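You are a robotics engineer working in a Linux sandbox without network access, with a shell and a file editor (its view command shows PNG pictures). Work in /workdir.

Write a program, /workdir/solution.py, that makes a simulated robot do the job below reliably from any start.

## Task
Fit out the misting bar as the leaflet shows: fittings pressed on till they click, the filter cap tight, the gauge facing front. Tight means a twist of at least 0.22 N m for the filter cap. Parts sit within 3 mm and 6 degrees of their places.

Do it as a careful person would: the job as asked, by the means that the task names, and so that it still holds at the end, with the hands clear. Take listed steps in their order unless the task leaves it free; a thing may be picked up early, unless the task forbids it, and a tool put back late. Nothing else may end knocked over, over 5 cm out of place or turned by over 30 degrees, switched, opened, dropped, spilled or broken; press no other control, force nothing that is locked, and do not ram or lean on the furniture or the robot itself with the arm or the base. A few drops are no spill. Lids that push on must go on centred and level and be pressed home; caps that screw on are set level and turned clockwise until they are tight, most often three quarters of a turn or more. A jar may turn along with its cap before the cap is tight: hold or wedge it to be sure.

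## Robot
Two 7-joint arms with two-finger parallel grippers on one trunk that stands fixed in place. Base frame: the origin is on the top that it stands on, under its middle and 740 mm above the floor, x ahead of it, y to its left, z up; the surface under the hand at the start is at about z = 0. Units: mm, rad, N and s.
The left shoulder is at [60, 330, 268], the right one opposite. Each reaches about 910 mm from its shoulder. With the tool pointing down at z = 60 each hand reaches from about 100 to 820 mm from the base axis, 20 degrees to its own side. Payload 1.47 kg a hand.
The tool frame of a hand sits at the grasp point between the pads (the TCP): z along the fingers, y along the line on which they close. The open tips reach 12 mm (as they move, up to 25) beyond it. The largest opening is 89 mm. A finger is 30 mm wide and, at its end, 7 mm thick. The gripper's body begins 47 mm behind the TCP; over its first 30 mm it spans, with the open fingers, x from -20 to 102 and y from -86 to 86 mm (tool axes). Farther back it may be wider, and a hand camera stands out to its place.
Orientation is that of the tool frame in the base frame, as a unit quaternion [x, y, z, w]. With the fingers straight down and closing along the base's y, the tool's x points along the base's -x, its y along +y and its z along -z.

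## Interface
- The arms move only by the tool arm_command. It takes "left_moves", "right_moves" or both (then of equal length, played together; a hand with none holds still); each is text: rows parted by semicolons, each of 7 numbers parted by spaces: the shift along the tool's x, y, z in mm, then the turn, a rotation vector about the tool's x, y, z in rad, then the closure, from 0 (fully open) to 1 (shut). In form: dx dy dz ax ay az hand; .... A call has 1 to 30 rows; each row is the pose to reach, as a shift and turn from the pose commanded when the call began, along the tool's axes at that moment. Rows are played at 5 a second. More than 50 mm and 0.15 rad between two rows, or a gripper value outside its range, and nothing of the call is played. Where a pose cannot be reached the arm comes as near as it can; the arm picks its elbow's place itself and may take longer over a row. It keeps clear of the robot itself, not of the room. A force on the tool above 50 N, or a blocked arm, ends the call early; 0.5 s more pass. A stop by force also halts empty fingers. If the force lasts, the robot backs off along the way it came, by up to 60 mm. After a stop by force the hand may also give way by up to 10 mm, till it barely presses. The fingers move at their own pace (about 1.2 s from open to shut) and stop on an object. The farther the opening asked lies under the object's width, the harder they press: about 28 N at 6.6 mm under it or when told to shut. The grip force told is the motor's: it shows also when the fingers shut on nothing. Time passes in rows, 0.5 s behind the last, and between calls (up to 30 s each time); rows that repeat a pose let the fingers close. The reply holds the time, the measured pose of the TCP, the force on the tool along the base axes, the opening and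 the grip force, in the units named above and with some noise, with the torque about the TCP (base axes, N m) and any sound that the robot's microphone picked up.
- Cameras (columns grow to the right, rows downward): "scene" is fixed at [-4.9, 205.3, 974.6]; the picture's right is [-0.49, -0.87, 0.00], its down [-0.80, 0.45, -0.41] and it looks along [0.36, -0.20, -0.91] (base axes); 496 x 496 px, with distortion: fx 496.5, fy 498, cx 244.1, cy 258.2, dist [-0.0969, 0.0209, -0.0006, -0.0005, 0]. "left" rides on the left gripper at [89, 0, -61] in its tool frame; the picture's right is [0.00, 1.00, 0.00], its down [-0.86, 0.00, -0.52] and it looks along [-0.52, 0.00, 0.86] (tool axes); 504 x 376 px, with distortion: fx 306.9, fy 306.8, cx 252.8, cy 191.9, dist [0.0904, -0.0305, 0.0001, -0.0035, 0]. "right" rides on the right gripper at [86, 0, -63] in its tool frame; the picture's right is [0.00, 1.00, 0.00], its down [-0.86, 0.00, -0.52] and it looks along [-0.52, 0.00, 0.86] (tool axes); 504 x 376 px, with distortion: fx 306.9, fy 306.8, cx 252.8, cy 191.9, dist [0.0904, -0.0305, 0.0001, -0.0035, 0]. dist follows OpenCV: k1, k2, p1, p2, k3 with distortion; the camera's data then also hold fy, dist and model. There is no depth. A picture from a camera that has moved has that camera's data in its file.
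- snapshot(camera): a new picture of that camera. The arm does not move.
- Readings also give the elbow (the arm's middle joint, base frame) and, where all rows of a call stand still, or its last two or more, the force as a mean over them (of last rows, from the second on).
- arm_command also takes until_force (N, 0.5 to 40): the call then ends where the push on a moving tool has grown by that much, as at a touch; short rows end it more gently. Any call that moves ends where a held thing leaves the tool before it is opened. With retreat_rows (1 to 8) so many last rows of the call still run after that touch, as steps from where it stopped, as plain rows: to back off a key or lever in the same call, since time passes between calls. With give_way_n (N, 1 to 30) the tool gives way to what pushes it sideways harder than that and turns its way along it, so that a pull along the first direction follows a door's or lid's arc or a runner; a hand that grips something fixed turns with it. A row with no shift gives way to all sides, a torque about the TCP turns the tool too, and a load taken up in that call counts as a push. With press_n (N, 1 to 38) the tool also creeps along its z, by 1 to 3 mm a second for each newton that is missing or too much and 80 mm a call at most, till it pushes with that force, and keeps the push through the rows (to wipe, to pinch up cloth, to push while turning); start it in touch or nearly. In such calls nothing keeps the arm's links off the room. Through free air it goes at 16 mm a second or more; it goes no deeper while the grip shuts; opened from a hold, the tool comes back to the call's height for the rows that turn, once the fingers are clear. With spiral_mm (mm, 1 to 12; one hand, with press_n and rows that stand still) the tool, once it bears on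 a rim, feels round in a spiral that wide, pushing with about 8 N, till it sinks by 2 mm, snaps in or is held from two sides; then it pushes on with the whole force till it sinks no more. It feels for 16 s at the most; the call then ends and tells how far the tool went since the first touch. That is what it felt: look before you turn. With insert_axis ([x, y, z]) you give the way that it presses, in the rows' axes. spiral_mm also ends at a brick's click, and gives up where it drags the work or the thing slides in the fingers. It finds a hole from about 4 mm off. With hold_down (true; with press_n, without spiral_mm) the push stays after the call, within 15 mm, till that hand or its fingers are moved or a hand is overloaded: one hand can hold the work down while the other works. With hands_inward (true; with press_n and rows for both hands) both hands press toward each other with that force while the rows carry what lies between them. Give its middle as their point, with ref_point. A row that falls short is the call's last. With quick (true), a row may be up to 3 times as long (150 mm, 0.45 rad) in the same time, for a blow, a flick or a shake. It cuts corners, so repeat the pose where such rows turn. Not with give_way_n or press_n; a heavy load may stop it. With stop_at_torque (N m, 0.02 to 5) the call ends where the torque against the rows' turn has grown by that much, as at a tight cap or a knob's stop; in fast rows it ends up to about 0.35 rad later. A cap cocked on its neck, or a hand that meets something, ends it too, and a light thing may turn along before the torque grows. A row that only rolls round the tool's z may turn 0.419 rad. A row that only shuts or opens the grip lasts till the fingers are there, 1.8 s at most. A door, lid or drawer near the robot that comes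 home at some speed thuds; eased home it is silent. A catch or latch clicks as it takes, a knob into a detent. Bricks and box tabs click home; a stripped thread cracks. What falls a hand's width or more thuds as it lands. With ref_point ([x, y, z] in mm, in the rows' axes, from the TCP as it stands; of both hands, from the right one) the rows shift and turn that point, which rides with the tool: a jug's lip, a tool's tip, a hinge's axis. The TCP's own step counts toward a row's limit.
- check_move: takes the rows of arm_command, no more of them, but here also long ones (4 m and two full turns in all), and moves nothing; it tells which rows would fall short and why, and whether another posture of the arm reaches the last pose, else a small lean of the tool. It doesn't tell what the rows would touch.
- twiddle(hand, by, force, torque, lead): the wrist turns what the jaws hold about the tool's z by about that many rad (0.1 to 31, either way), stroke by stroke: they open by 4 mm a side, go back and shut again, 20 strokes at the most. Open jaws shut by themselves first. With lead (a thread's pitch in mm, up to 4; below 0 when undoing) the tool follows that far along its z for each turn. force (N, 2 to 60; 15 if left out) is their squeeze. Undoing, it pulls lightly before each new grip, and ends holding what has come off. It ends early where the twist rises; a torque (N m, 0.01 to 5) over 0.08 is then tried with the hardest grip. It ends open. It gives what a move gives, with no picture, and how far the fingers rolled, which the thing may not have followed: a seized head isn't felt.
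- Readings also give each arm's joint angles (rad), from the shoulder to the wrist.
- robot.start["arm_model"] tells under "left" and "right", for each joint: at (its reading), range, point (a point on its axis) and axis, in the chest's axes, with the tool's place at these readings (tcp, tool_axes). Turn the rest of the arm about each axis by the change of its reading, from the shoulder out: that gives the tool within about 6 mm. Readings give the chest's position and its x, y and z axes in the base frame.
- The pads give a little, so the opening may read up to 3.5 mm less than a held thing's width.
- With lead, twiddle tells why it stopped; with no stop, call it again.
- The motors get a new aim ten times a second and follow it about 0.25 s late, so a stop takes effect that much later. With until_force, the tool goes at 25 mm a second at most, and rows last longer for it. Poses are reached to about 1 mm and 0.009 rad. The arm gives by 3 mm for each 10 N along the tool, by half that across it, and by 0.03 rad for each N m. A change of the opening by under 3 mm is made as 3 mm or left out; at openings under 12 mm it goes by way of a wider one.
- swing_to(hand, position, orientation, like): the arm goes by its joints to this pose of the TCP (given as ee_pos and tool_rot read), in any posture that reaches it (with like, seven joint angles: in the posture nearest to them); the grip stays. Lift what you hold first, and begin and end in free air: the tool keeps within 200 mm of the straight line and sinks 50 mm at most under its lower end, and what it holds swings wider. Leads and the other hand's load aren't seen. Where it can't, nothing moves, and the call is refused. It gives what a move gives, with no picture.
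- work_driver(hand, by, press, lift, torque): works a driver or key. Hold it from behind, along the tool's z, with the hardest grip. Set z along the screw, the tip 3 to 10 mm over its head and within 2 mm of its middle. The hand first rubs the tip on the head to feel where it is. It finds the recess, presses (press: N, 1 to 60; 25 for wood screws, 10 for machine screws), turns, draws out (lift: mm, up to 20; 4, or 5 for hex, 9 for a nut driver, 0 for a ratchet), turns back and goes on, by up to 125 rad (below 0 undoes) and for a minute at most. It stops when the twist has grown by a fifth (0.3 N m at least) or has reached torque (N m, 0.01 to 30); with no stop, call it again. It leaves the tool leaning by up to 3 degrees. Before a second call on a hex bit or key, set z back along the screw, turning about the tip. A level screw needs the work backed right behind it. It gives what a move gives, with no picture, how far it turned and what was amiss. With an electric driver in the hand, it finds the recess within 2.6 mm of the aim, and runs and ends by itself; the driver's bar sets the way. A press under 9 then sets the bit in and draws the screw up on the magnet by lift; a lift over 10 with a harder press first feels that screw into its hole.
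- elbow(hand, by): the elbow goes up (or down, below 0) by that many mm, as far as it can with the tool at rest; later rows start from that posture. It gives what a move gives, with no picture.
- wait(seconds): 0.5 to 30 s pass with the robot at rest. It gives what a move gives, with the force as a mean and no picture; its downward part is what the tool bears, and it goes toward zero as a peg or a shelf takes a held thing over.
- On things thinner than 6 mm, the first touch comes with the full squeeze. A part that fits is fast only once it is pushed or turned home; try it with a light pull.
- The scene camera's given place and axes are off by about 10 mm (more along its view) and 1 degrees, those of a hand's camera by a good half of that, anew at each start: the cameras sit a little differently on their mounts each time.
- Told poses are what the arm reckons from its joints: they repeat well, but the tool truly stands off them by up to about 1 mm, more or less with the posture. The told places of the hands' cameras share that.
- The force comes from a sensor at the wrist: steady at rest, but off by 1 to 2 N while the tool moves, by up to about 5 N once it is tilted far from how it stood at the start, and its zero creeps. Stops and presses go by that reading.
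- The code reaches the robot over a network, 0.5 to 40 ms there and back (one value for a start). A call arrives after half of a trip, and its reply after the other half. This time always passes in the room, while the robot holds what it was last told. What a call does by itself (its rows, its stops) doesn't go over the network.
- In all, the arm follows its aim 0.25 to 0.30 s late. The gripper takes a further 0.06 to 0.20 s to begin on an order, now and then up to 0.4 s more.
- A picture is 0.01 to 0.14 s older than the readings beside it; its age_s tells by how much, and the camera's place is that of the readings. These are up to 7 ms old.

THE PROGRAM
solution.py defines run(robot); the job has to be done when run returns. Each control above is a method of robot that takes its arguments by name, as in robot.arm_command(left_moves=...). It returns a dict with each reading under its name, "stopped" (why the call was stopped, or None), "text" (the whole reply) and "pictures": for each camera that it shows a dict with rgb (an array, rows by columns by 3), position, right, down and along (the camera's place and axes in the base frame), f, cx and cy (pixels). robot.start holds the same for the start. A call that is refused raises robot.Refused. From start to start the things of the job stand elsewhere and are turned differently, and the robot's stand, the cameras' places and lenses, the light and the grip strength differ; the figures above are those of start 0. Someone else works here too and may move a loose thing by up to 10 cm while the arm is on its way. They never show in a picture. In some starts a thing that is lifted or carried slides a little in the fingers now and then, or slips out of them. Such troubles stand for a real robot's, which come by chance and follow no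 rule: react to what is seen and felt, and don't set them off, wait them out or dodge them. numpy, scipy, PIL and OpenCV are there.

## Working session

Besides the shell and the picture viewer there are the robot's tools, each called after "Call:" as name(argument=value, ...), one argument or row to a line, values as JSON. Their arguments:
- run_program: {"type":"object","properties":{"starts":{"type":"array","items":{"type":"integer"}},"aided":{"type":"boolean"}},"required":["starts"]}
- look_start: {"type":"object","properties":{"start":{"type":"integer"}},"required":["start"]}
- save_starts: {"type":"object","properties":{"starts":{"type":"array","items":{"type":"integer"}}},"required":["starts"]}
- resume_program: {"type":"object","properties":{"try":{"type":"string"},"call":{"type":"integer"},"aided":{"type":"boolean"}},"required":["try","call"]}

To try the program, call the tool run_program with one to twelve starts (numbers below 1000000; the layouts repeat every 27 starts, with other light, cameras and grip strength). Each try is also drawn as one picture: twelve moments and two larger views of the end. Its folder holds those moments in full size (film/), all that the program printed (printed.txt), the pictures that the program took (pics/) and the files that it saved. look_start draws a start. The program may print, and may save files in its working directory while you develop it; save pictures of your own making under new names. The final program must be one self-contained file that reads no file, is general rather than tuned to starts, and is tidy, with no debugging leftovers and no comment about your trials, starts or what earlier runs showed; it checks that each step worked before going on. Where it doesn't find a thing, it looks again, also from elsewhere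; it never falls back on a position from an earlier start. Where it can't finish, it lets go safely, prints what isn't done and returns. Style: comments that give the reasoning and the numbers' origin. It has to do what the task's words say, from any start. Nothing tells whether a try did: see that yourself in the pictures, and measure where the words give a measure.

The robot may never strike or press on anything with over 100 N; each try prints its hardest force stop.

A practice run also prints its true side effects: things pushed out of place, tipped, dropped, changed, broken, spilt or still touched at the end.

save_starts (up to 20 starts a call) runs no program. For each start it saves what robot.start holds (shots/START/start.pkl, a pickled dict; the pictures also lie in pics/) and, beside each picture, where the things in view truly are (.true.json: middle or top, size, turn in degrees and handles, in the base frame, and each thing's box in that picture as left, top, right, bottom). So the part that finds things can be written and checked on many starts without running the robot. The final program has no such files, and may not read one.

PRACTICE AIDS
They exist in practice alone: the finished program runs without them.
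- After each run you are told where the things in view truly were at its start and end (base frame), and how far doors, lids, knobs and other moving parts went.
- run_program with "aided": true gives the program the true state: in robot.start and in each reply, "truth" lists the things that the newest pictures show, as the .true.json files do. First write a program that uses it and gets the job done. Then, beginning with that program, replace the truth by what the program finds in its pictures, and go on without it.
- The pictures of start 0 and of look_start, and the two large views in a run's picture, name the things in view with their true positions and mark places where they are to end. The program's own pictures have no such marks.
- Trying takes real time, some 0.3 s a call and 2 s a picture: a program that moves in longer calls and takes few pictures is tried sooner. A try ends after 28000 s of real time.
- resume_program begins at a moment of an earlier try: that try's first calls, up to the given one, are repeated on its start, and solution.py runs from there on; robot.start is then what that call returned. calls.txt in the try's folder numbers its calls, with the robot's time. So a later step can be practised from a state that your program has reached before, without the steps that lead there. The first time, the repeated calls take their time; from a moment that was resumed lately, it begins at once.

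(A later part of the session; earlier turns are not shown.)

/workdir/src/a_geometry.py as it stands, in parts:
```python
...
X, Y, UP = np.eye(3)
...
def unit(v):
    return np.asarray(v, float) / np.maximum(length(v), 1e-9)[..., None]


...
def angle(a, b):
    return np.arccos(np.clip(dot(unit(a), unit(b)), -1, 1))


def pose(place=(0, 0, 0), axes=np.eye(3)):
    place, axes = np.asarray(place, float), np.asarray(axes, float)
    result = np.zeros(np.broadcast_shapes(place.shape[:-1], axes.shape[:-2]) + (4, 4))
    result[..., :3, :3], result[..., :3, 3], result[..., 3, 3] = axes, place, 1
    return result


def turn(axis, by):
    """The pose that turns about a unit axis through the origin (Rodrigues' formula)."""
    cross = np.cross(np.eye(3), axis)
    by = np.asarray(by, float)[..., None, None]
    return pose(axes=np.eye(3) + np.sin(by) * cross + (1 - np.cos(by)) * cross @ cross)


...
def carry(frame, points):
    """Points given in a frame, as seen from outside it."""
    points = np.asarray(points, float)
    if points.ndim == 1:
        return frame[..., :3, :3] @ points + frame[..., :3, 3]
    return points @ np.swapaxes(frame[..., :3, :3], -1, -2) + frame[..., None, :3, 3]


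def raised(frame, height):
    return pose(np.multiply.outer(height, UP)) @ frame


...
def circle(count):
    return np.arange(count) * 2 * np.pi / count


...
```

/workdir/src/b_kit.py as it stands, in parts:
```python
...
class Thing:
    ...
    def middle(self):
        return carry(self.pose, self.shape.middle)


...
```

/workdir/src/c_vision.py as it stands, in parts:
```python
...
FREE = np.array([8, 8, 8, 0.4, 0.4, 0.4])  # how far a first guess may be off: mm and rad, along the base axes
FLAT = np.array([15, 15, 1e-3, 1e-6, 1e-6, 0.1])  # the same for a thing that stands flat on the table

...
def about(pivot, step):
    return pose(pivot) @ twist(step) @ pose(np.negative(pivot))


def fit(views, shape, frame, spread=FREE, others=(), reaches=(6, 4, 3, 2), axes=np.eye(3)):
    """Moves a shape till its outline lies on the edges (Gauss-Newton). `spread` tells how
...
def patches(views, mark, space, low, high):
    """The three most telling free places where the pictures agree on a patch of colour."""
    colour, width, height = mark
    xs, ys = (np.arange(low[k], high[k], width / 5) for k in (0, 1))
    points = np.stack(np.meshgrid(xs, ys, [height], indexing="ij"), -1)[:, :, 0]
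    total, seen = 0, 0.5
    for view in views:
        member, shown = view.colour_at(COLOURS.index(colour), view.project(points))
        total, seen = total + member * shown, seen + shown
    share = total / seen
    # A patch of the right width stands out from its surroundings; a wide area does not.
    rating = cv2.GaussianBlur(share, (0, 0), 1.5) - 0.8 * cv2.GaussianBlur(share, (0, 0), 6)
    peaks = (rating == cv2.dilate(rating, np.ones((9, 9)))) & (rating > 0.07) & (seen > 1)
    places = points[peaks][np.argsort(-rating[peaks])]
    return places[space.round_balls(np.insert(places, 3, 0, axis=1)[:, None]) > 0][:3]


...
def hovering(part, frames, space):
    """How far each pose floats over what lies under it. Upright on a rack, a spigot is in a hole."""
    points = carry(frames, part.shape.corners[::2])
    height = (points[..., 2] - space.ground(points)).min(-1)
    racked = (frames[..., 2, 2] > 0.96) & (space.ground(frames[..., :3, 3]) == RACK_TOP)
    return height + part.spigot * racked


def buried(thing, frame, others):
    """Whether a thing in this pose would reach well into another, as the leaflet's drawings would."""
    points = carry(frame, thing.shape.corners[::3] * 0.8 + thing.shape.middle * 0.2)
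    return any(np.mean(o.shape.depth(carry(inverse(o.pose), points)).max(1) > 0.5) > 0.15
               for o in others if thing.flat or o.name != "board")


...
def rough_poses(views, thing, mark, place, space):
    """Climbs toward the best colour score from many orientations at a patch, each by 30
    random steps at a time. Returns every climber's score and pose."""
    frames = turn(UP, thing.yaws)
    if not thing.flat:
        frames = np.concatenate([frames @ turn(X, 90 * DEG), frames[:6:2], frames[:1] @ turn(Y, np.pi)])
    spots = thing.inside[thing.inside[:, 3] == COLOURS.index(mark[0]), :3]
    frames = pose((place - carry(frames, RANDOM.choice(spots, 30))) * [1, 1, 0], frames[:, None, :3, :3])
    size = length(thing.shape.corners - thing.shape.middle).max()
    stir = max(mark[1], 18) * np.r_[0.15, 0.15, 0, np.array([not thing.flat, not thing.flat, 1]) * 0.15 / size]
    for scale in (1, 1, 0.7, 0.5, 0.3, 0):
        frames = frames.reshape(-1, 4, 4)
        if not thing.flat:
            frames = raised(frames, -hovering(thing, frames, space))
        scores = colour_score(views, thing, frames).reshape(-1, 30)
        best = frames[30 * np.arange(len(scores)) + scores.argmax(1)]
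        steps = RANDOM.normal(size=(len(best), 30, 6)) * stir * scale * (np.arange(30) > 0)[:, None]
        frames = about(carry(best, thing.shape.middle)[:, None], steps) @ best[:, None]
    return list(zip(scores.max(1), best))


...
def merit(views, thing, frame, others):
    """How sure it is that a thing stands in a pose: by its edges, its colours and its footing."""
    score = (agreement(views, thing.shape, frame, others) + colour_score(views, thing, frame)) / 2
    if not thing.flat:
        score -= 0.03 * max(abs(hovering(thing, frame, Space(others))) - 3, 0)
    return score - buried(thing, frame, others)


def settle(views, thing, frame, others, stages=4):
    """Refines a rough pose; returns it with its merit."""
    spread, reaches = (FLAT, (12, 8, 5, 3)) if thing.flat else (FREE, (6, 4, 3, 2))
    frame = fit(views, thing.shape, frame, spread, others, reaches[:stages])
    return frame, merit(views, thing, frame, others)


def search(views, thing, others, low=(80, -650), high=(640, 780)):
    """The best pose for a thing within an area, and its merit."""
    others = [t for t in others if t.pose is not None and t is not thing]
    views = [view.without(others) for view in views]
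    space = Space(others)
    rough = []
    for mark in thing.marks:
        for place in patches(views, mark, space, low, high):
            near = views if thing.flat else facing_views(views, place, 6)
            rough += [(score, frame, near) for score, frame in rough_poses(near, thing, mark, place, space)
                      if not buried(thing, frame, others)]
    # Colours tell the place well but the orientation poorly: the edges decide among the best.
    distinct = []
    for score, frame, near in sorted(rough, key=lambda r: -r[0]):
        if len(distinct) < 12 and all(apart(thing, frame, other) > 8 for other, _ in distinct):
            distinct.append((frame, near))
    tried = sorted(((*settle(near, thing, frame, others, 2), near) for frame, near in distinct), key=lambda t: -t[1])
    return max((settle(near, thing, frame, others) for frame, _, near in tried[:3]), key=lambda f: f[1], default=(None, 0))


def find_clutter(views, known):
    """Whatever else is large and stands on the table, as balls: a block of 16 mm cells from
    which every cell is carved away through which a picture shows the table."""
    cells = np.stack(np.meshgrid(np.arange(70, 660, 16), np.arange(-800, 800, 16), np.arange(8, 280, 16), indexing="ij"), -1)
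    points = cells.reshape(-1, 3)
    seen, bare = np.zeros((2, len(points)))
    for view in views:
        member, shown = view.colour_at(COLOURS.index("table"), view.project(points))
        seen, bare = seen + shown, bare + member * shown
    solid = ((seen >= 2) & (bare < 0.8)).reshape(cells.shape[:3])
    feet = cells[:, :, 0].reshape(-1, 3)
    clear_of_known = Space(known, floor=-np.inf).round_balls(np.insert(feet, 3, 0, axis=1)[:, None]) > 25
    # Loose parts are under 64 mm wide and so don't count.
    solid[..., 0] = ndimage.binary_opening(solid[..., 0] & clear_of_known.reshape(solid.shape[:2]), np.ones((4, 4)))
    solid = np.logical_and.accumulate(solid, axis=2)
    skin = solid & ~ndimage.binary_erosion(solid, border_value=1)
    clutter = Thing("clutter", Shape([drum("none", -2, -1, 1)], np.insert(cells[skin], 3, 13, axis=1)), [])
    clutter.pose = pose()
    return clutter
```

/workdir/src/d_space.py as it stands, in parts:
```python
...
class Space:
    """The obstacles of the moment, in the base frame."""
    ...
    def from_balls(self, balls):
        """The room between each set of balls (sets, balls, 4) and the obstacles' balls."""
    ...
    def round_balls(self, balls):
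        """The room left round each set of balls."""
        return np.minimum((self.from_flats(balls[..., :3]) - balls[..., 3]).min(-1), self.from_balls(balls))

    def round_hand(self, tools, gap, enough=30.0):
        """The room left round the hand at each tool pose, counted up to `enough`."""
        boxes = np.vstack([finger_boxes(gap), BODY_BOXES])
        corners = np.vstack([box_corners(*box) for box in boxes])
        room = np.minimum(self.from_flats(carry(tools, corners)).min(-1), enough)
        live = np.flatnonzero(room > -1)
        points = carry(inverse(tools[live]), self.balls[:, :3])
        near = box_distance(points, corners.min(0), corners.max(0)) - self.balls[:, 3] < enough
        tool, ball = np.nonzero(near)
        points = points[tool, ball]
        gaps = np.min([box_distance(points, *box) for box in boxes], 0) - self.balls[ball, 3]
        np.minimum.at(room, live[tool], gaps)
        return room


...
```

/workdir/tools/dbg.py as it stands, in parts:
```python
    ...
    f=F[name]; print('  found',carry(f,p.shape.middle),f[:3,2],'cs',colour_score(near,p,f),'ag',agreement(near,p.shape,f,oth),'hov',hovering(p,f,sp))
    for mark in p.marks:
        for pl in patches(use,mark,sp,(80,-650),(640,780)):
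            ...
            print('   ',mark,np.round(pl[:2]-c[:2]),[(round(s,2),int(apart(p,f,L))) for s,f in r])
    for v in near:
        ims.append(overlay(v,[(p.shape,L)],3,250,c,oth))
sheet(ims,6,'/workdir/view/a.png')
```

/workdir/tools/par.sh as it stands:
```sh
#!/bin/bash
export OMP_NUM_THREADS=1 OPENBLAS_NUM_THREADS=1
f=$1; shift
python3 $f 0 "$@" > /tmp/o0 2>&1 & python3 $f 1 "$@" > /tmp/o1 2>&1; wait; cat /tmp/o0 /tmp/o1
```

View /workdir/view/a.png

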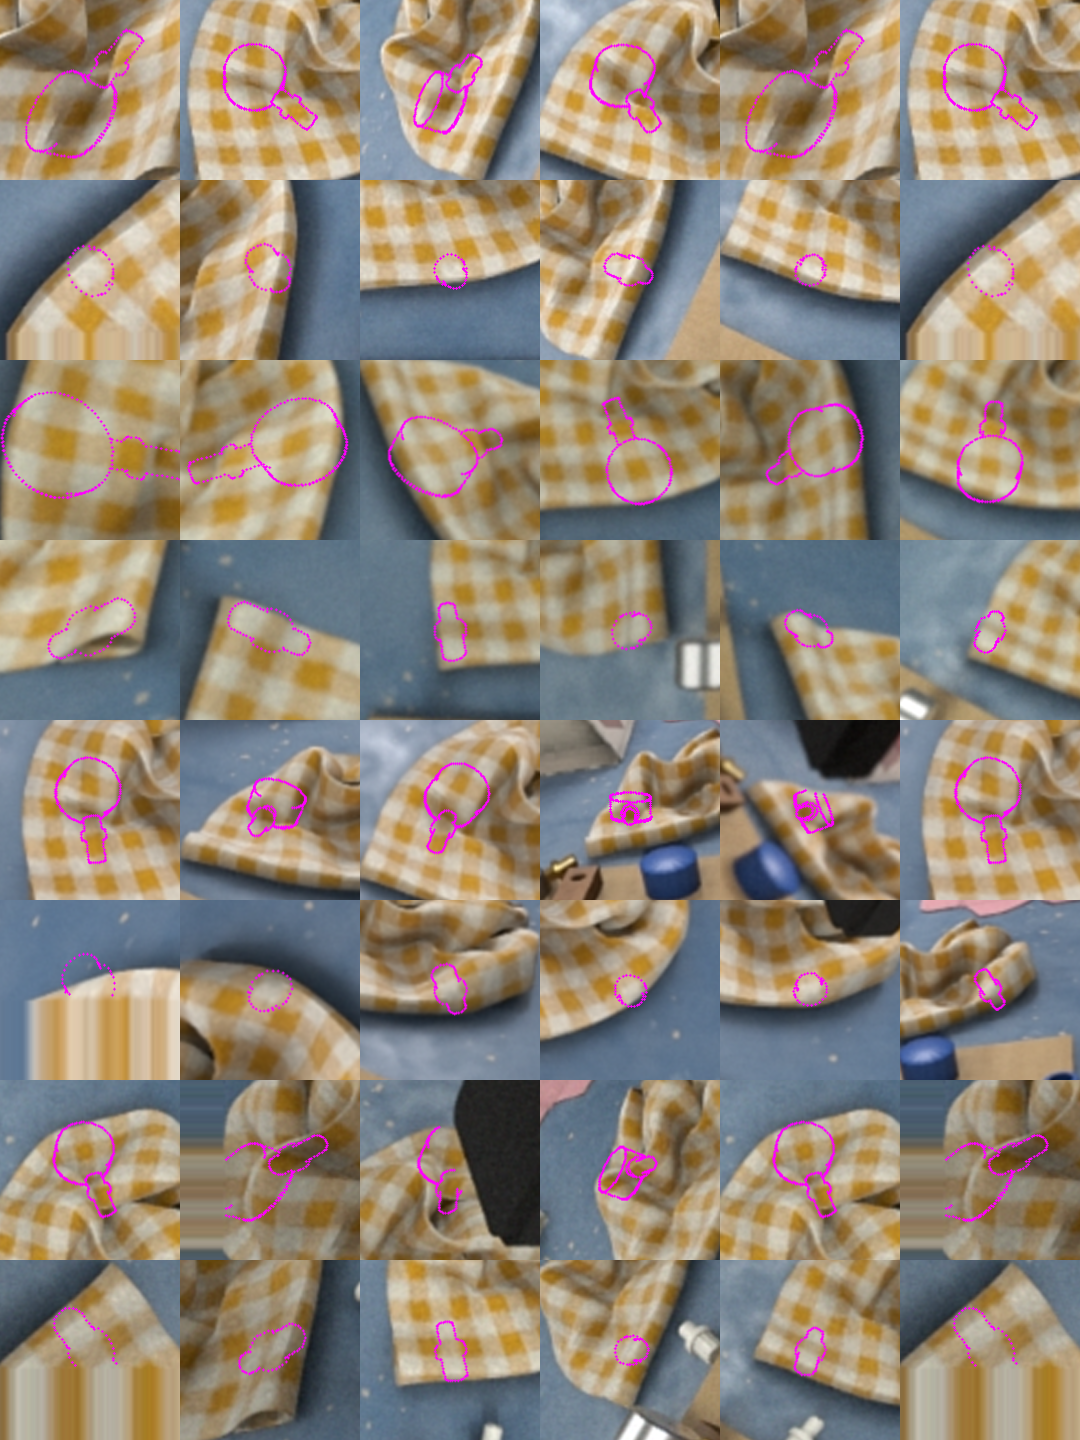

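```bash
cd /workdir; python3 - <<'E'
s=open('src/c_vision.py').read()
s=s.replace('''    return places[space.round_balls(np.insert(places, 3, 0, axis=1)[:, None]) > 0][:3]''','''    return places[(space.round_points(places) > 0) & ~space.covered(places)][:3]''')
s=s.replace('''Space(known, floor=-np.inf).round_balls(np.insert(feet, 3, 0, axis=1)[:, None]) > 25''','''Space(known, floor=-np.inf).round_points(feet) > 25''')
s=s.replace('''    skin = solid & ~ndimage.binary_erosion(solid, border_value=1)
''','''    skin = solid & ~ndimage.binary_erosion(solid)
''')
s=s.replace('''        score -= 0.03 * max(abs(hovering(thing, frame, Space(others))) - 3, 0)
''','''        space = Space(others)
        score -= 0.03 * max(abs(hovering(thing, frame, space)) - 3, 0) + space.covered(carry(frame, thing.shape.middle[None]))[0]
''')
open('src/c_vision.py','w').write(s)
s=open('src/d_space.py').read()
s=s.replace('''    def round_hand''','''    def round_points(self, points):
        return self.round_balls(np.insert(points, 3, 0, axis=1)[:, None])

    def covered(self, points):
        """Whether some obstacle stands on the table right under each point."""
        return self.from_balls(np.insert(points * [1, 1, 0] + 8 * UP, 3, 0, axis=1)[:, None]) < -1

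    def round_hand''')
open('src/d_space.py','w').write(s)
E
tools/par.sh tools/test_parts.py false
```

```text
5_start1 28s gris 0.64; yris 0.61; rris 0.68; cap 0.86; tap 0.78; coupling 0.68; gauge 0.54; screen 0.49; gnoz 0.76; ynoz 0.74; rnoz 0.80; stopper 0.76; 
      FALSE; 0.29; 0.13; 0.03; 0.00; 0.00; 0.31; 0.21; 0.05; 0.28; 0.08; 0.00; 0.29
6_start6 28s gris 0.66; yris 0.61; rris 0.71; cap 0.83; tap 0.84; coupling 0.69; gauge 0.44; screen 0.46; gnoz 0.76; ynoz 0.70; rnoz 0.77; stopper 0.74; 
      FALSE; 0.14; 0.00; 0.02; 0.00; 0.00; 0.19; 0.08; 0.00; 0.22; 0.00; 0.05; 0.26
6_start8 35s gris 0.59; yris 0.58; rris 0.69; cap 0.83; tap 0.86; coupling 0.59; gauge 0.42; screen 0.47; gnoz 0.75; ynoz 0.70; rnoz 0.71; stopper 0.67; 
      FALSE; 0.15; 0.10; 0.10; 0.20; 0.06; -0.86; 0.22; 0.17; 0.13; 0.07; 0.12; 0.27
_start10 31s gris 0.54; yris 0.57; rris 0.66; cap 0.85; tap 0.87; coupling 0.67; gauge 0.63; screen 0.47; gnoz 0.71; ynoz 0.72; rnoz 0.77; stopper 0.71; 
      FALSE; -0.02; 0.18; 0.12; -0.85; 0.00; 0.13; 0.12; 0.01; 0.00; -0.82; 0.00; 0.48
_start13 31s gris 0.62; yris 0.54; rris 0.67; cap 0.83; tap 0.82; coupling 0.64; gauge 0.53; screen 0.53; gnoz 0.75; ynoz 0.76; rnoz 0.79; stopper 0.69; 
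      FALSE; 0.17; 0.10; 0.09; 0.00; 0.00; 0.29; 0.15; -0.32; 0.29; 0.00; 0.05; 0.41
_start19 34s gris 0.64; yris 0.57; rris 0.68; cap 0.83; tap 0.75; coupling 0.75; gauge 0.49; screen 0.44; gnoz 0.76; ynoz 0.68; rnoz 0.79; stopper 0.61; 
      FALSE; 0.12; 0.13; 0.13; 0.20; 0.25; 0.06; 0.09; 0.13; 0.00; 0.15; 0.22; 0.50
_start22 34s gris 0.62; yris 0.58; rris 0.70; cap 0.84; tap 0.87; coupling 0.79; gauge 0.41; screen 0.52 BAD 14 true 0.48; gnoz 0.77; ynoz 0.66; rnoz 0.77; stopper 0.72; 
      FALSE; 0.22; 0.14; 0.16; 0.00; 0.26; -0.77; 0.17; 0.09; 0.16; 0.00; 0.24; 0.23
6_start3 28s gris 0.61; yris 0.57; rris 0.75; cap 0.86; tap 0.84; coupling 0.63; gauge 0.48; screen 0.48; gnoz 0.75; ynoz 0.76; rnoz 0.79; stopper 0.75; 
      FALSE; 0.15; 0.00; 0.03; 0.00; 0.00; 0.00; 0.18; 0.02; 0.16; 0.00; 0.09; 0.44
6_start7 28s gris 0.61; yris 0.52; rris 0.66; cap 0.87; tap 0.80 BAD 5 true 0.57; coupling 0.71; gauge 0.54; screen 0.50 BAD 4 true 0.49; gnoz 0.74; ynoz 0.70; rnoz 0.73; stopper 0.67; 
      FALSE; 0.16; -0.02; -0.27; 0.00; 0.06; -0.15; 0.10; 0.00; 0.20; 0.16; -0.89; 0.28
6_start9 33s gris 0.67; yris 0.59; rris 0.68; cap 0.82; tap 0.87; coupling 0.69; gauge 0.53; screen 0.51; gnoz 0.78; ynoz 0.76; rnoz 0.81; stopper 0.75; 
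      FALSE; 0.16; 0.10; 0.10; -0.76; 0.06; 0.03; 0.24; 0.03; 0.17; 0.06; 0.10; 0.39
_start12 29s gris 0.66; yris 0.60; rris 0.71; cap 0.88; tap 0.84; coupling 0.69; gauge 0.56; screen 0.55; gnoz 0.80; ynoz 0.63; rnoz 0.78; stopper 0.70; 
      FALSE; 0.28; 0.12; 0.04; 0.00; 0.00; 0.26; 0.14; 0.07; 0.33; 0.19; 0.08; 0.29
_start16 31s gris 0.61; yris 0.58; rris 0.71; cap 0.83; tap 0.88; coupling 0.72; gauge 0.60; screen 0.52; gnoz 0.79; ynoz 0.72; rnoz 0.74; stopper 0.73; 
      FALSE; 0.11; 0.10; 0.16; 0.00; 0.00; 0.22; 0.23; 0.00; 0.14; 0.01; 0.12; 0.34
_start20 30s gris 0.64; yris 0.67; rris 0.69; cap 0.87; tap 0.84; coupling 0.73; gauge 0.25; screen 0.47; gnoz 0.76; ynoz 0.72; rnoz 0.81 BAD 33 true 0.80; stopper 0.77; 
      FALSE; 0.11; 0.00; 0.14; 0.00; 0.00; 0.15; 0.19; 0.08; 0.00; 0.00; 0.01; 0.42
_start24 33s gris 0.63; yris 0.62; rris 0.72; cap 0.83; tap 0.85; coupling 0.78; gauge 0.45; screen 0.50; gnoz 0.73; ynoz 0.68; rnoz 0.71; stopper 0.72; 
      FALSE; 0.16; 0.14; 0.13; 0.00; 0.00; 0.22; 0.18; 0.00; 0.00; -0.05; 0.08; 0.41
```

```bash
cd /workdir; python3 - <<'E'
s=open('src/c_vision.py').read()
a=s.index('def settle'); b=s.index('def search')
s=s[:a]+'''def settle(views, thing, frame, others, stages=4):
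    """Refines a rough pose; returns it with its merit."""
    spread, reaches = (FLAT, (12, 8, 5, 3)) if thing.flat else (FREE, (6, 4, 3, 2))
    frame = fit(views, thing.shape, frame, spread, others, reaches[:stages])
    if not thing.flat and abs(frame[2, 2]) > 0.8:
        # A part that is nearly upright stands quite upright, unless an edge props it up.
        middle = carry(frame, thing.shape.middle)
        upright = about(middle, np.r_[0, 0, 0, swivel(frame[:3, 2], UP * frame[2, 2])]) @ frame
        rise = -hovering(thing, upright, Space(others))
        if rise < 3.5:
            frame = fit(views, thing.shape, raised(upright, rise), STANDING, others, reaches[stages - 2:stages])
    return frame, merit(views, thing, frame, others)


'''+s[b:]
s=s.replace('''FLAT = np.array''','''STANDING = np.array([8, 8, 0.5, 1e-3, 1e-3, 0.4])  # the same for a part that stands upright
FLAT = np.array''').replace("# the same for a thing that stands flat on the table","# and for a large thing that stands flat on the table")
open('src/c_vision.py','w').write(s)
s=open('src/a_geometry.py').read()
s=s.replace('''def pose(''','''def swivel(a, b):
    """The rotation vector of the shortest turn from one direction to another."""
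    return unit(np.cross(a, b)) * angle(a, b)[..., None]


def pose(''')
open('src/a_geometry.py','w').write(s)
s=open('tools/dbg.py').read()
a=s.index("    for mark in p.marks"); b=s.index("    for v in near")
s=s[:a]+s[b:]
s=s.replace("[(p.shape,L)]","[(p.shape,f)]")
open('tools/dbg.py','w').write(s)
E
python3 tools/dbg.py 20:red_nozzle 20:gauge 7:tap; tools/par.sh tools/test_parts.py
```

```text
20:red_nozzle true [309.66 349.24  24.71] [ 0.01 -0.01  1.  ] cs 0.8023823670882493 ag 0.8352996628106031 hov 0.13599942368541562
  found [309.96 349.42  23.22] [ 0.01  0.   -1.  ] cs 0.7725319518488399 ag 0.8221764252945001 hov -1.3654052824762886
20:gauge true [ 382.65 -329.48   44.77] [-0.   -0.01  1.  ] cs 0.3032792089186453 ag 0.44592037817659697 hov -1.5666948215820398
  found [ 382.31 -330.28   42.98] [-0.01  0.03  1.  ] cs 0.26480456369951133 ag 0.22007738954790818 hov -3.4849193220748518
7:tap true [439.31 286.29  13.07] [-0.06 -0.4   0.91] cs 0.7840742523496425 ag 0.6536004740135493 hov -7.71281367116802
  found [440.51 286.89  12.46] [ 0.2  -0.02  0.98] cs 0.82657528663065 ag 0.7776174848907041 hov -1.4716150927128382
5_start1 20s gris 0.66; yris 0.63; rris 0.68; cap 0.85; tap 0.68 BAD 11 true 0.64; coupling 0.68; gauge 0.54; screen 0.49; gnoz 0.76; ynoz 0.74; rnoz 0.81; stopper 0.76
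6_start6 21s gris 0.65; yris 0.63; rris 0.73; cap 0.86; tap 0.79 BAD 4 true 0.79; coupling 0.70; gauge 0.43; screen 0.46; gnoz 0.75; ynoz 0.72; rnoz 0.76; stopper 0.75
6_start8 23s gris 0.60; yris 0.59; rris 0.69; cap 0.84; tap 0.83; coupling 0.59; gauge 0.41; screen 0.49; gnoz 0.74; ynoz 0.71; rnoz 0.70; stopper 0.68
_start10 22s gris 0.57; yris 0.58; rris 0.66; cap 0.86; tap 0.85; coupling 0.66; gauge 0.59; screen 0.49; gnoz 0.67; ynoz 0.71; rnoz 0.78; stopper 0.72
_start13 21s gris 0.61; yris 0.55; rris 0.67; cap 0.83; tap 0.82; coupling 0.66; gauge 0.53; screen 0.57; gnoz 0.75; ynoz 0.73; rnoz 0.80; stopper 0.69
_start19 21s gris 0.65; yris 0.59; rris 0.68; cap 0.81; tap 0.75; coupling 0.73; gauge 0.49; screen 0.44; gnoz 0.76; ynoz 0.67; rnoz 0.79; stopper 0.60
_start22 21s gris 0.60; yris 0.60; rris 0.70; cap 0.85; tap 0.87; coupling 0.80; gauge 0.41; screen 0.50; gnoz 0.76; ynoz 0.66; rnoz 0.74; stopper 0.72
6_start3 20s gris 0.62; yris 0.57; rris 0.75; cap 0.86; tap 0.84; coupling 0.63; gauge 0.48; screen 0.50; gnoz 0.76; ynoz 0.76; rnoz 0.79; stopper 0.75
6_start7 21s gris 0.62; yris 0.54; rris 0.66; cap 0.88; tap 0.81 BAD 5 true 0.59; coupling 0.69; gauge 0.54; screen 0.48; gnoz 0.73; ynoz 0.71; rnoz 0.74; stopper 0.68
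6_start9 21s gris 0.68; yris 0.61; rris 0.68; cap 0.82; tap 0.88; coupling 0.72; gauge 0.52; screen 0.51; gnoz 0.77; ynoz 0.77; rnoz 0.81; stopper 0.77
_start12 20s gris 0.65; yris 0.62; rris 0.72; cap 0.86; tap 0.86; coupling 0.69; gauge 0.57; screen 0.56; gnoz 0.79; ynoz 0.64; rnoz 0.77; stopper 0.71
_start16 22s gris 0.65; yris 0.58; rris 0.72; cap 0.83; tap 0.87; coupling 0.71; gauge 0.56; screen 0.55; gnoz 0.74; ynoz 0.72; rnoz 0.76; stopper 0.73
_start20 21s gris 0.64; yris 0.64; rris 0.69; cap 0.85; tap 0.84; coupling 0.72; gauge 0.38; screen 0.47; gnoz 0.76; ynoz 0.71; rnoz 0.80; stopper 0.77
_start24 21s gris 0.62; yris 0.61; rris 0.70; cap 0.83; tap 0.85; coupling 0.79; gauge 0.47; screen 0.50; gnoz 0.75; ynoz 0.66; rnoz 0.72; stopper 0.72
```

View /workdir/view/a.png

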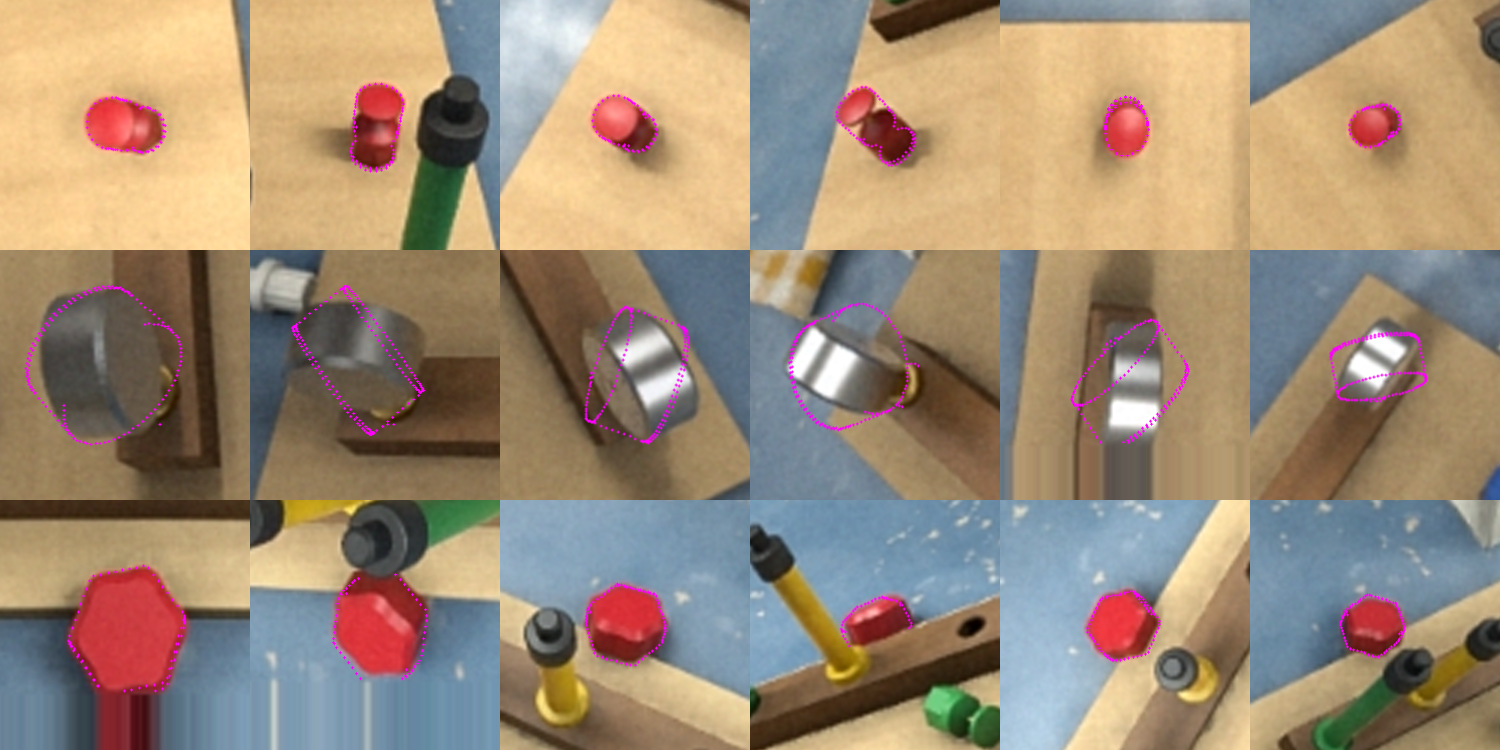

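```bash
cd /workdir; python3 - <<'E'
s=open('src/c_vision.py').read()
s=s.replace("frames[:6:2], frames[:1] @ turn(Y, np.pi)]","turn(UP, circle(12)[:6] * 0.85), frames[:1] @ turn(Y, np.pi)]")
s=s.replace("turn(UP, circle(12)[:6] * 0.85)","turn(UP, np.arange(7) * np.pi / 7)")
s=s.replace('''    return score - buried(thing, frame, others)''','''    # Seen from above, a part looks much the same on its head, but seldom stands so.
    return score - buried(thing, frame, others) - 0.06 * (frame[2, 2] < -0.8)''')
open('src/c_vision.py','w').write(s)
E
cat exp/base1.py; sed -n 1,70p exp/e8.py; cat exp/e9.py
```

```text
class Bot2(Bot):
    def __init__(s,robot):
        super().__init__(robot); s.cmd={h:s.pose(h) for h in ('left','right')}
    def move(s,h,p=None,R=None,grip=None,step=45,rstep=0.14,hold=0,**kw):
        p0,R0=s.cmd[h]
        p=p0 if p is None else np.asarray(p,float); R=R0 if R is None else R
        if grip is not None: s.grip[h]=grip
        d=R0.T@(p-p0); w=Rot.from_matrix(R0.T@R).as_rotvec()
        n=max(1,int(np.ceil(max(np.linalg.norm(d)/step,np.linalg.norm(w)/rstep))))
        rows=['%.2f %.2f %.2f %.4f %.4f %.4f %.3f'%(*(d*t),*(w*t),s.grip[h]) for t in [(k+1)/n for k in range(n)]+[1]*hold]
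        s.last=s.r.arm_command(**{h+'_moves':';'.join(rows)},**kw)
        if 'press_n' in kw: s.cmd[h]=(s.pose(h)[0],R)
        elif s.last['stopped']:
            t=np.clip((s.pose(h)[0]-p0)@(p-p0)/max((p-p0)@(p-p0),1e-9),0,1) if np.linalg.norm(d)>0.5 else np.clip(Rot.from_matrix(R0.T@s.pose(h)[1]).as_rotvec()@w/max(w@w,1e-9),0,1)
            s.cmd[h]=(p0+t*(p-p0),R0@Rot.from_rotvec(w*t).as_matrix())
        else: s.cmd[h]=(p,R)
        return s.last
    def by(s,h,d,**kw): return s.move(h,s.cmd[h][0]+np.asarray(d,float),**kw)
    def swing(s,h,p,R):
        ok=swing(s,h,p,R)
        if ok: s.cmd[h]=(np.asarray(p,float),R)
        else: raise RuntimeError("swing")
    def st(s,h,tag=''):
        r=s.last; p,R=s.pose(h)
        print(tag,'p',p,'e',p-s.cmd[h][0],(Rot.from_matrix(R@s.cmd[h][1].T).as_rotvec()*57.3).round(1),'F',np.array(r[h+'_contact_force']),'T',np.array(r[h+'_wrist_torque']),'g',r[h+'_finger_gap'],r[h+'_gripper_force'],r.get('heard',''),(r['stopped'] or '')[:17],'t',r['t'])
Z=np.array([0,0,1.])
def tilted(heading_deg,theta_deg,cam_up):
    """hand leaning by theta toward heading; returns R"""
    a=np.array([np.cos(np.radians(heading_deg)),np.sin(np.radians(heading_deg)),0]); t=np.radians(theta_deg)
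    z=-Z*np.cos(t)-a*np.sin(t); x=(Z*np.sin(t)-a*np.cos(t))*(1 if cam_up else -1)
    return frame(z,x)
def press(b,h,xy,top,R,tag,F=40):
    b.move(h,[*xy,top+25.2+8],R,grip=1,hold=2); b.by(h,[0,0,-22],step=2,until_force=3); b.st(h,tag+' touch')
    for k in range(8):
        b.by(h,[0,0,-2],hold=1); b.st(h,'  push')
        if b.last.get('heard') or b.last[h+'_contact_force'][2]>F or b.last['stopped']: break
    b.by(h,[0,0,40]); b.st(h,'  up')
SO=np.array([277.39,-32.38,0]); SR=Rot.from_euler('z',178.87,degrees=True).as_matrix()
def sock(x,y,z=0): return SO+SR@np.array([x,y,z],float)
VERB=False
import traceback
def press(b,h,xy,top,R,tag,F=42,name=None):
    b.move(h,[*xy,top+25.2+8],R,grip=1,hold=2); b.by(h,[0,0,-22],step=2,until_force=3); b.st(h,tag+' touch')
    push(b,h,F); b.by(h,[0,0,50])
def push(b,h,F=42):
    p0=b.pose(h)[0]; out=[]
    for k in range(10):
        e=p0-b.pose(h)[0]
        b.by(h,[e[0],e[1],-3.5]); f=b.last[h+'_contact_force']; out.append('%.0fN %.1f'%(f[2],b.pose(h)[0][2]-p0[2]))
        if b.last.get('heard') or f[2]>F or b.last['stopped']: break
    print('   push',out); b.st(h,'   end')
def pick_tilted(b,h,foot,heading,elev,at,floor,theta,gap):
    hd,e=np.radians([heading,elev]); a=np.array([np.cos(hd)*np.cos(e),np.sin(hd)*np.cos(e),np.sin(e)]); ah=np.array([np.cos(hd),np.sin(hd),0])
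    R=tilted(heading,theta,True); g=foot+a*at
    corner=R@np.array([-15,0,26.1]); th=np.radians(theta); hgt=g[2]-floor-1.5
    P=g+ah*(hgt/np.tan(th)-hgt*np.tan(th))/2-Z*hgt-corner
    b.swing(h,P+[0,0,200],R); b.move(h,P+[0,0,40],grip=clo(gap)); b.move(h,P,step=15); b.move(h,grip=1); b.st(h,'grip'); b.snap(h,'grip'); b.by(h,[0,0,200])
    return R.T@(foot-P),R.T@a
def put(b,h,name,foot,axis,mouth,az,depth,release=None):
    tau=np.degrees(np.arccos(-axis[2])); R2=tilted(az,tau,False) if tau>1 else down(np.radians(az))
    T=mouth-R2@foot
    b.swing(h,T+[0,0,90],R2); b.move(h,T+[0,0,5],step=20); r=b.snap(h,'over'); print(name,'over',mouth,tr(r,name))
    b.by(h,[0,0,-depth-8],step=2,until_force=5); b.st(h,'in'); print('   depth',T[2]-b.pose(h)[0][2])
    if T[2]-b.pose(h)[0][2]<3:
        b.move(h,hold=1,press_n=10,spiral_mm=4,insert_axis=list(R2.T@-Z)); b.st(h,'spiral'); print(b.last['text'].split('chest axes')[1][55:],b.last['stopped'],'   depth',T[2]-b.pose(h)[0][2])
    r=b.snap(h,'in'); print(tr(r,name))
    if release:
        b.move(h,grip=clo(release)); b.st(h,'open'); b.by(h,-R2[:,2]*60,step=15); r=b.snap(h,'left'); print(tr(r,name)); b.by(h,[0,0,100])
    return R2
def pick_up(b,h,p,yaw,gap):
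    R=down(np.radians(yaw)); p=np.array(p,float); b.swing(h,[p[0],p[1],230],R); b.move(h,p,grip=clo(gap),step=30); b.move(h,grip=1); b.st(h,'grip'); b.snap(h,'grip'); b.move(h,[p[0],p[1],260])
def home(b,h): b.swing(h,[330,330 if h=='left' else -330,300],down(0))
V=np.array([0,0,-1.])
def run(robot):
    b=Bot2(robot)
    try: job(b,robot)
    except Exception: traceback.print_exc()
    b.save()
def job(b,robot):
    home(b,'left'); h='right'
    hd,e=np.radians([-82,-9]); a=np.array([np.cos(hd)*np.cos(e),np.sin(hd)*np.cos(e),np.sin(e)])
    f,a=pick_tilted(b,h,np.array([224,-357,19.7])-18.5*a,-82,-9,30,9,45,30); put(b,h,'end stopper',f,a,sock(-120,36,53),-90,16,30)
    S=sock(-120,36); b.swing(h,S+[0,0,260],down(np.pi/2)); press(b,h,S[:2],76,down(np.pi/2),'stopper'); print(tr(b.snap(h,'pressed'),'end stopper'))
    b.by(h,[0,0,100],grip=0.3)
    pick_up(b,h,[379,-357,80],-6,60); R=put(b,h,'pressure gauge',np.array([0,0,69.]),V,sock(100,-36,53),-91.1-20,16)
    b.move(h,None,down(np.radians(-91.1))); b.st(h,'turned'); b.by(h,[0,0,-20],step=2,until_force=5); b.st(h,'in'); push(b,h); print(tr(b.snap(h,'gauge'),'pressure gauge'))
    b.move(h,None,down(np.radians(-81.1)),stop_at_torque=0.3); b.st(h,'turned'); print(tr(b.snap(h,'gauge'),'pressure gauge'));  b.move(h,None,down(np.radians(-91.1)),stop_at_torque=0.3); b.st(h,'turned'); b.move(h,grip=clo(60)); b.by(h,[0,0,150]); print(tr(b.snap(h,'gauge'),'pressure gauge'))
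    home(b,h); h='left'
    pick_up(b,h,[415,152,28],0,46); put(b,h,'tap grip',np.array([0,0,28.]),V,sock(-55,-36,58.5),-90,12); push(b,h); b.move(h,grip=clo(46)); b.by(h,[0,0,150]); print(tr(b.snap(h,'tap'),'tap grip'))
    f,a=pick_tilted(b,h,np.array([171.6,285,13.2]),-87,0,11,8,45,40); put(b,h,'hose coupling',f,a,sock(-120,-36,63),60,18,38)
    S=sock(-120,-36); b.swing(h,S+[0,0,260],down(np.pi/2)); press(b,h,S[:2],105,down(np.pi/2),'coupling'); print(tr(b.snap(h,'pressed'),'hose coupling'))
    b.by(h,[0,0,100],grip=0.5)
    pick_up(b,h,[390,350,136],90,35); R=put(b,h,'green riser pipe',np.array([0,0,125.]),V,sock(-50,36,53),90,16); push(b,h); b.move(h,grip=clo(30)); b.by(h,[0,0,120])
    hd=np.radians(-138); a=np.array([np.cos(hd),np.sin(hd),0])
    f,a=pick_tilted(b,h,np.array([317,316,17.5])-16*a,-138,0,9,9,40,30); put(b,h,'green mist nozzle',f,a,sock(-50,36,163),45,11,30)
    S=sock(-50,36); b.swing(h,S+[0,0,280],down(np.pi/2)); press(b,h,S[:2],188,down(np.pi/2),'nozzle'); print(tr(b.snap(h,'pressed'),'green mist nozzle'))
    b.by(h,[0,0,60],grip=0.5); home(b,h); h='right'
    pick_up(b,h,[267,-199,66],90,40); put(b,h,'filter screen',np.array([0,0,57.]),V,sock(25,-36,74),-90,28,36)
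    S=sock(25,-36)
    pick_up(b,h,[300,-348,45],90,66); R0=down(np.radians(-91+50)); R1=down(np.radians(-91-50)); b.swing(h,S+[0,0,220],R0); b.move(h,S+[0,0,125]); b.by(h,[0,0,-30],step=2,until_force=4); b.st(h,'cap down'); print(tr(b.snap(h,'cap'),'filter cap'))
    for k in range(7):
        for j in range(4):
            b.move(h,np.r_[S[:2],b.cmd[h][0][2]],Rot.from_euler('z',-25,degrees=True).as_matrix()@b.cmd[h][1],stop_at_torque=0.35,press_n=6); b.st(h,'turn'); 
            if b.last['stopped']: break
        print(tr(b.snap(h,'cap'),'filter cap'))
        if b.last['stopped']: print(b.last['stopped']); break
        b.move(h,grip=clo(58)); b.move(h,None,R0,rstep=0.4); b.move(h,grip=1)
    b.move(h,grip=clo(60)); b.by(h,[0,0,150]); print(tr(b.snap(h,'cap'),'filter cap'),tr(b.snap(h,'cap'),'misting bar stand'))
import traceback
def press(b,h,xy,top,R,tag,F=42,name=None):
    b.move(h,[*xy,top+25.2+8],R,grip=1,hold=2); b.by(h,[0,0,-22],step=2,until_force=3); b.st(h,tag+' touch')
    push(b,h,F); b.by(h,[0,0,50])
def push(b,h,F=42):
    p0=b.pose(h)[0]; out=[]
    for k in range(10):
        e=p0-b.pose(h)[0]
        b.by(h,[e[0],e[1],-3.5]); f=b.last[h+'_contact_force']; out.append('%.0fN %.1f'%(f[2],b.pose(h)[0][2]-p0[2]))
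        if b.last.get('heard') or f[2]>F or b.last['stopped']: break
    print('   push',out); b.st(h,'   end')
def pick_tilted(b,h,foot,heading,elev,at,floor,theta,gap):
    hd,e=np.radians([heading,elev]); a=np.array([np.cos(hd)*np.cos(e),np.sin(hd)*np.cos(e),np.sin(e)]); ah=np.array([np.cos(hd),np.sin(hd),0])
    R=tilted(heading,theta,True); g=foot+a*at
    corner=R@np.array([-15,0,26.1]); th=np.radians(theta); hgt=g[2]-floor-1.5
    P=g+ah*(hgt/np.tan(th)-hgt*np.tan(th))/2-Z*hgt-corner
    b.swing(h,P+[0,0,200],R); b.move(h,P+[0,0,40],grip=clo(gap)); b.move(h,P,step=15); b.move(h,grip=1); b.st(h,'grip'); b.snap(h,'grip'); b.by(h,[0,0,200])
    return R.T@(foot-P),R.T@a
def put(b,h,name,foot,axis,mouth,az,depth,release=None):
    tau=np.degrees(np.arccos(-axis[2])); R2=tilted(az,tau,False) if tau>1 else down(np.radians(az))
    T=mouth-R2@foot
    b.swing(h,T+[0,0,90],R2); b.move(h,T+[0,0,5],step=20); r=b.snap(h,'over'); print(name,'over',mouth,tr(r,name))
    b.by(h,[0,0,-depth-8],step=2,until_force=5); b.st(h,'in'); print('   depth',T[2]-b.pose(h)[0][2])
    if T[2]-b.pose(h)[0][2]<3:
        b.move(h,hold=1,press_n=10,spiral_mm=4,insert_axis=list(R2.T@-Z)); b.st(h,'spiral'); print(b.last['text'].split('chest axes')[1][55:],b.last['stopped'],'   depth',T[2]-b.pose(h)[0][2])
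    r=b.snap(h,'in'); print(tr(r,name))
    if release:
        b.move(h,grip=clo(release)); b.st(h,'open'); b.by(h,-R2[:,2]*60,step=15); r=b.snap(h,'left'); print(tr(r,name)); b.by(h,[0,0,100])
    return R2
def pick_up(b,h,p,yaw,gap):
    R=down(np.radians(yaw)); p=np.array(p,float); b.swing(h,[p[0],p[1],230],R); b.move(h,p,grip=clo(gap),step=30); b.move(h,grip=1); b.st(h,'grip'); b.snap(h,'grip'); b.move(h,[p[0],p[1],260])
def home(b,h): b.swing(h,[330,330 if h=='left' else -330,300],down(0))
V=np.array([0,0,-1.])
def run(robot):
    b=Bot2(robot)
    try: job(b,robot)
    except Exception: traceback.print_exc()
    b.save()
def job(b,robot):
    h='right'; S=sock(25,-36); b.grip[h]=clo(60)
    R0=down(np.radians(-91+50)); b.move(h,S+[0,0,105],R0); b.move(h,grip=1); b.st(h,'grip')
    for k in range(14):
        for j in range(2):
            b.move(h,b.cmd[h][0]-Z*0.42,Rot.from_euler('z',-50,degrees=True).as_matrix()@b.cmd[h][1],stop_at_torque=0.35,rstep=0.12); b.st(h,'turn'); 
            if b.last['stopped']: break
        print(tr(b.snap(h,'cap'),'filter cap'))
        if b.last['stopped']: print(b.last['stopped']); break
        b.move(h,grip=clo(58)); b.move(h,None,R0,rstep=0.4); b.move(h,grip=1)
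    for k in range(4):
        b.move(h,hold=2); b.st(h,'rest'); b.move(h,None,Rot.from_euler('z',-1,degrees=True).as_matrix()@b.cmd[h][1]); b.st(h,'more'); print(tr(b.snap(h,'cap'),'filter cap'))
        if b.last[h+'_wrist_torque'][2]>0.6: break
    b.move(h,grip=clo(60)); b.by(h,[0,0,150]); print(tr(b.snap(h,'cap'),'filter cap'),tr(b.snap(h,'cap'),'misting bar stand'))
```

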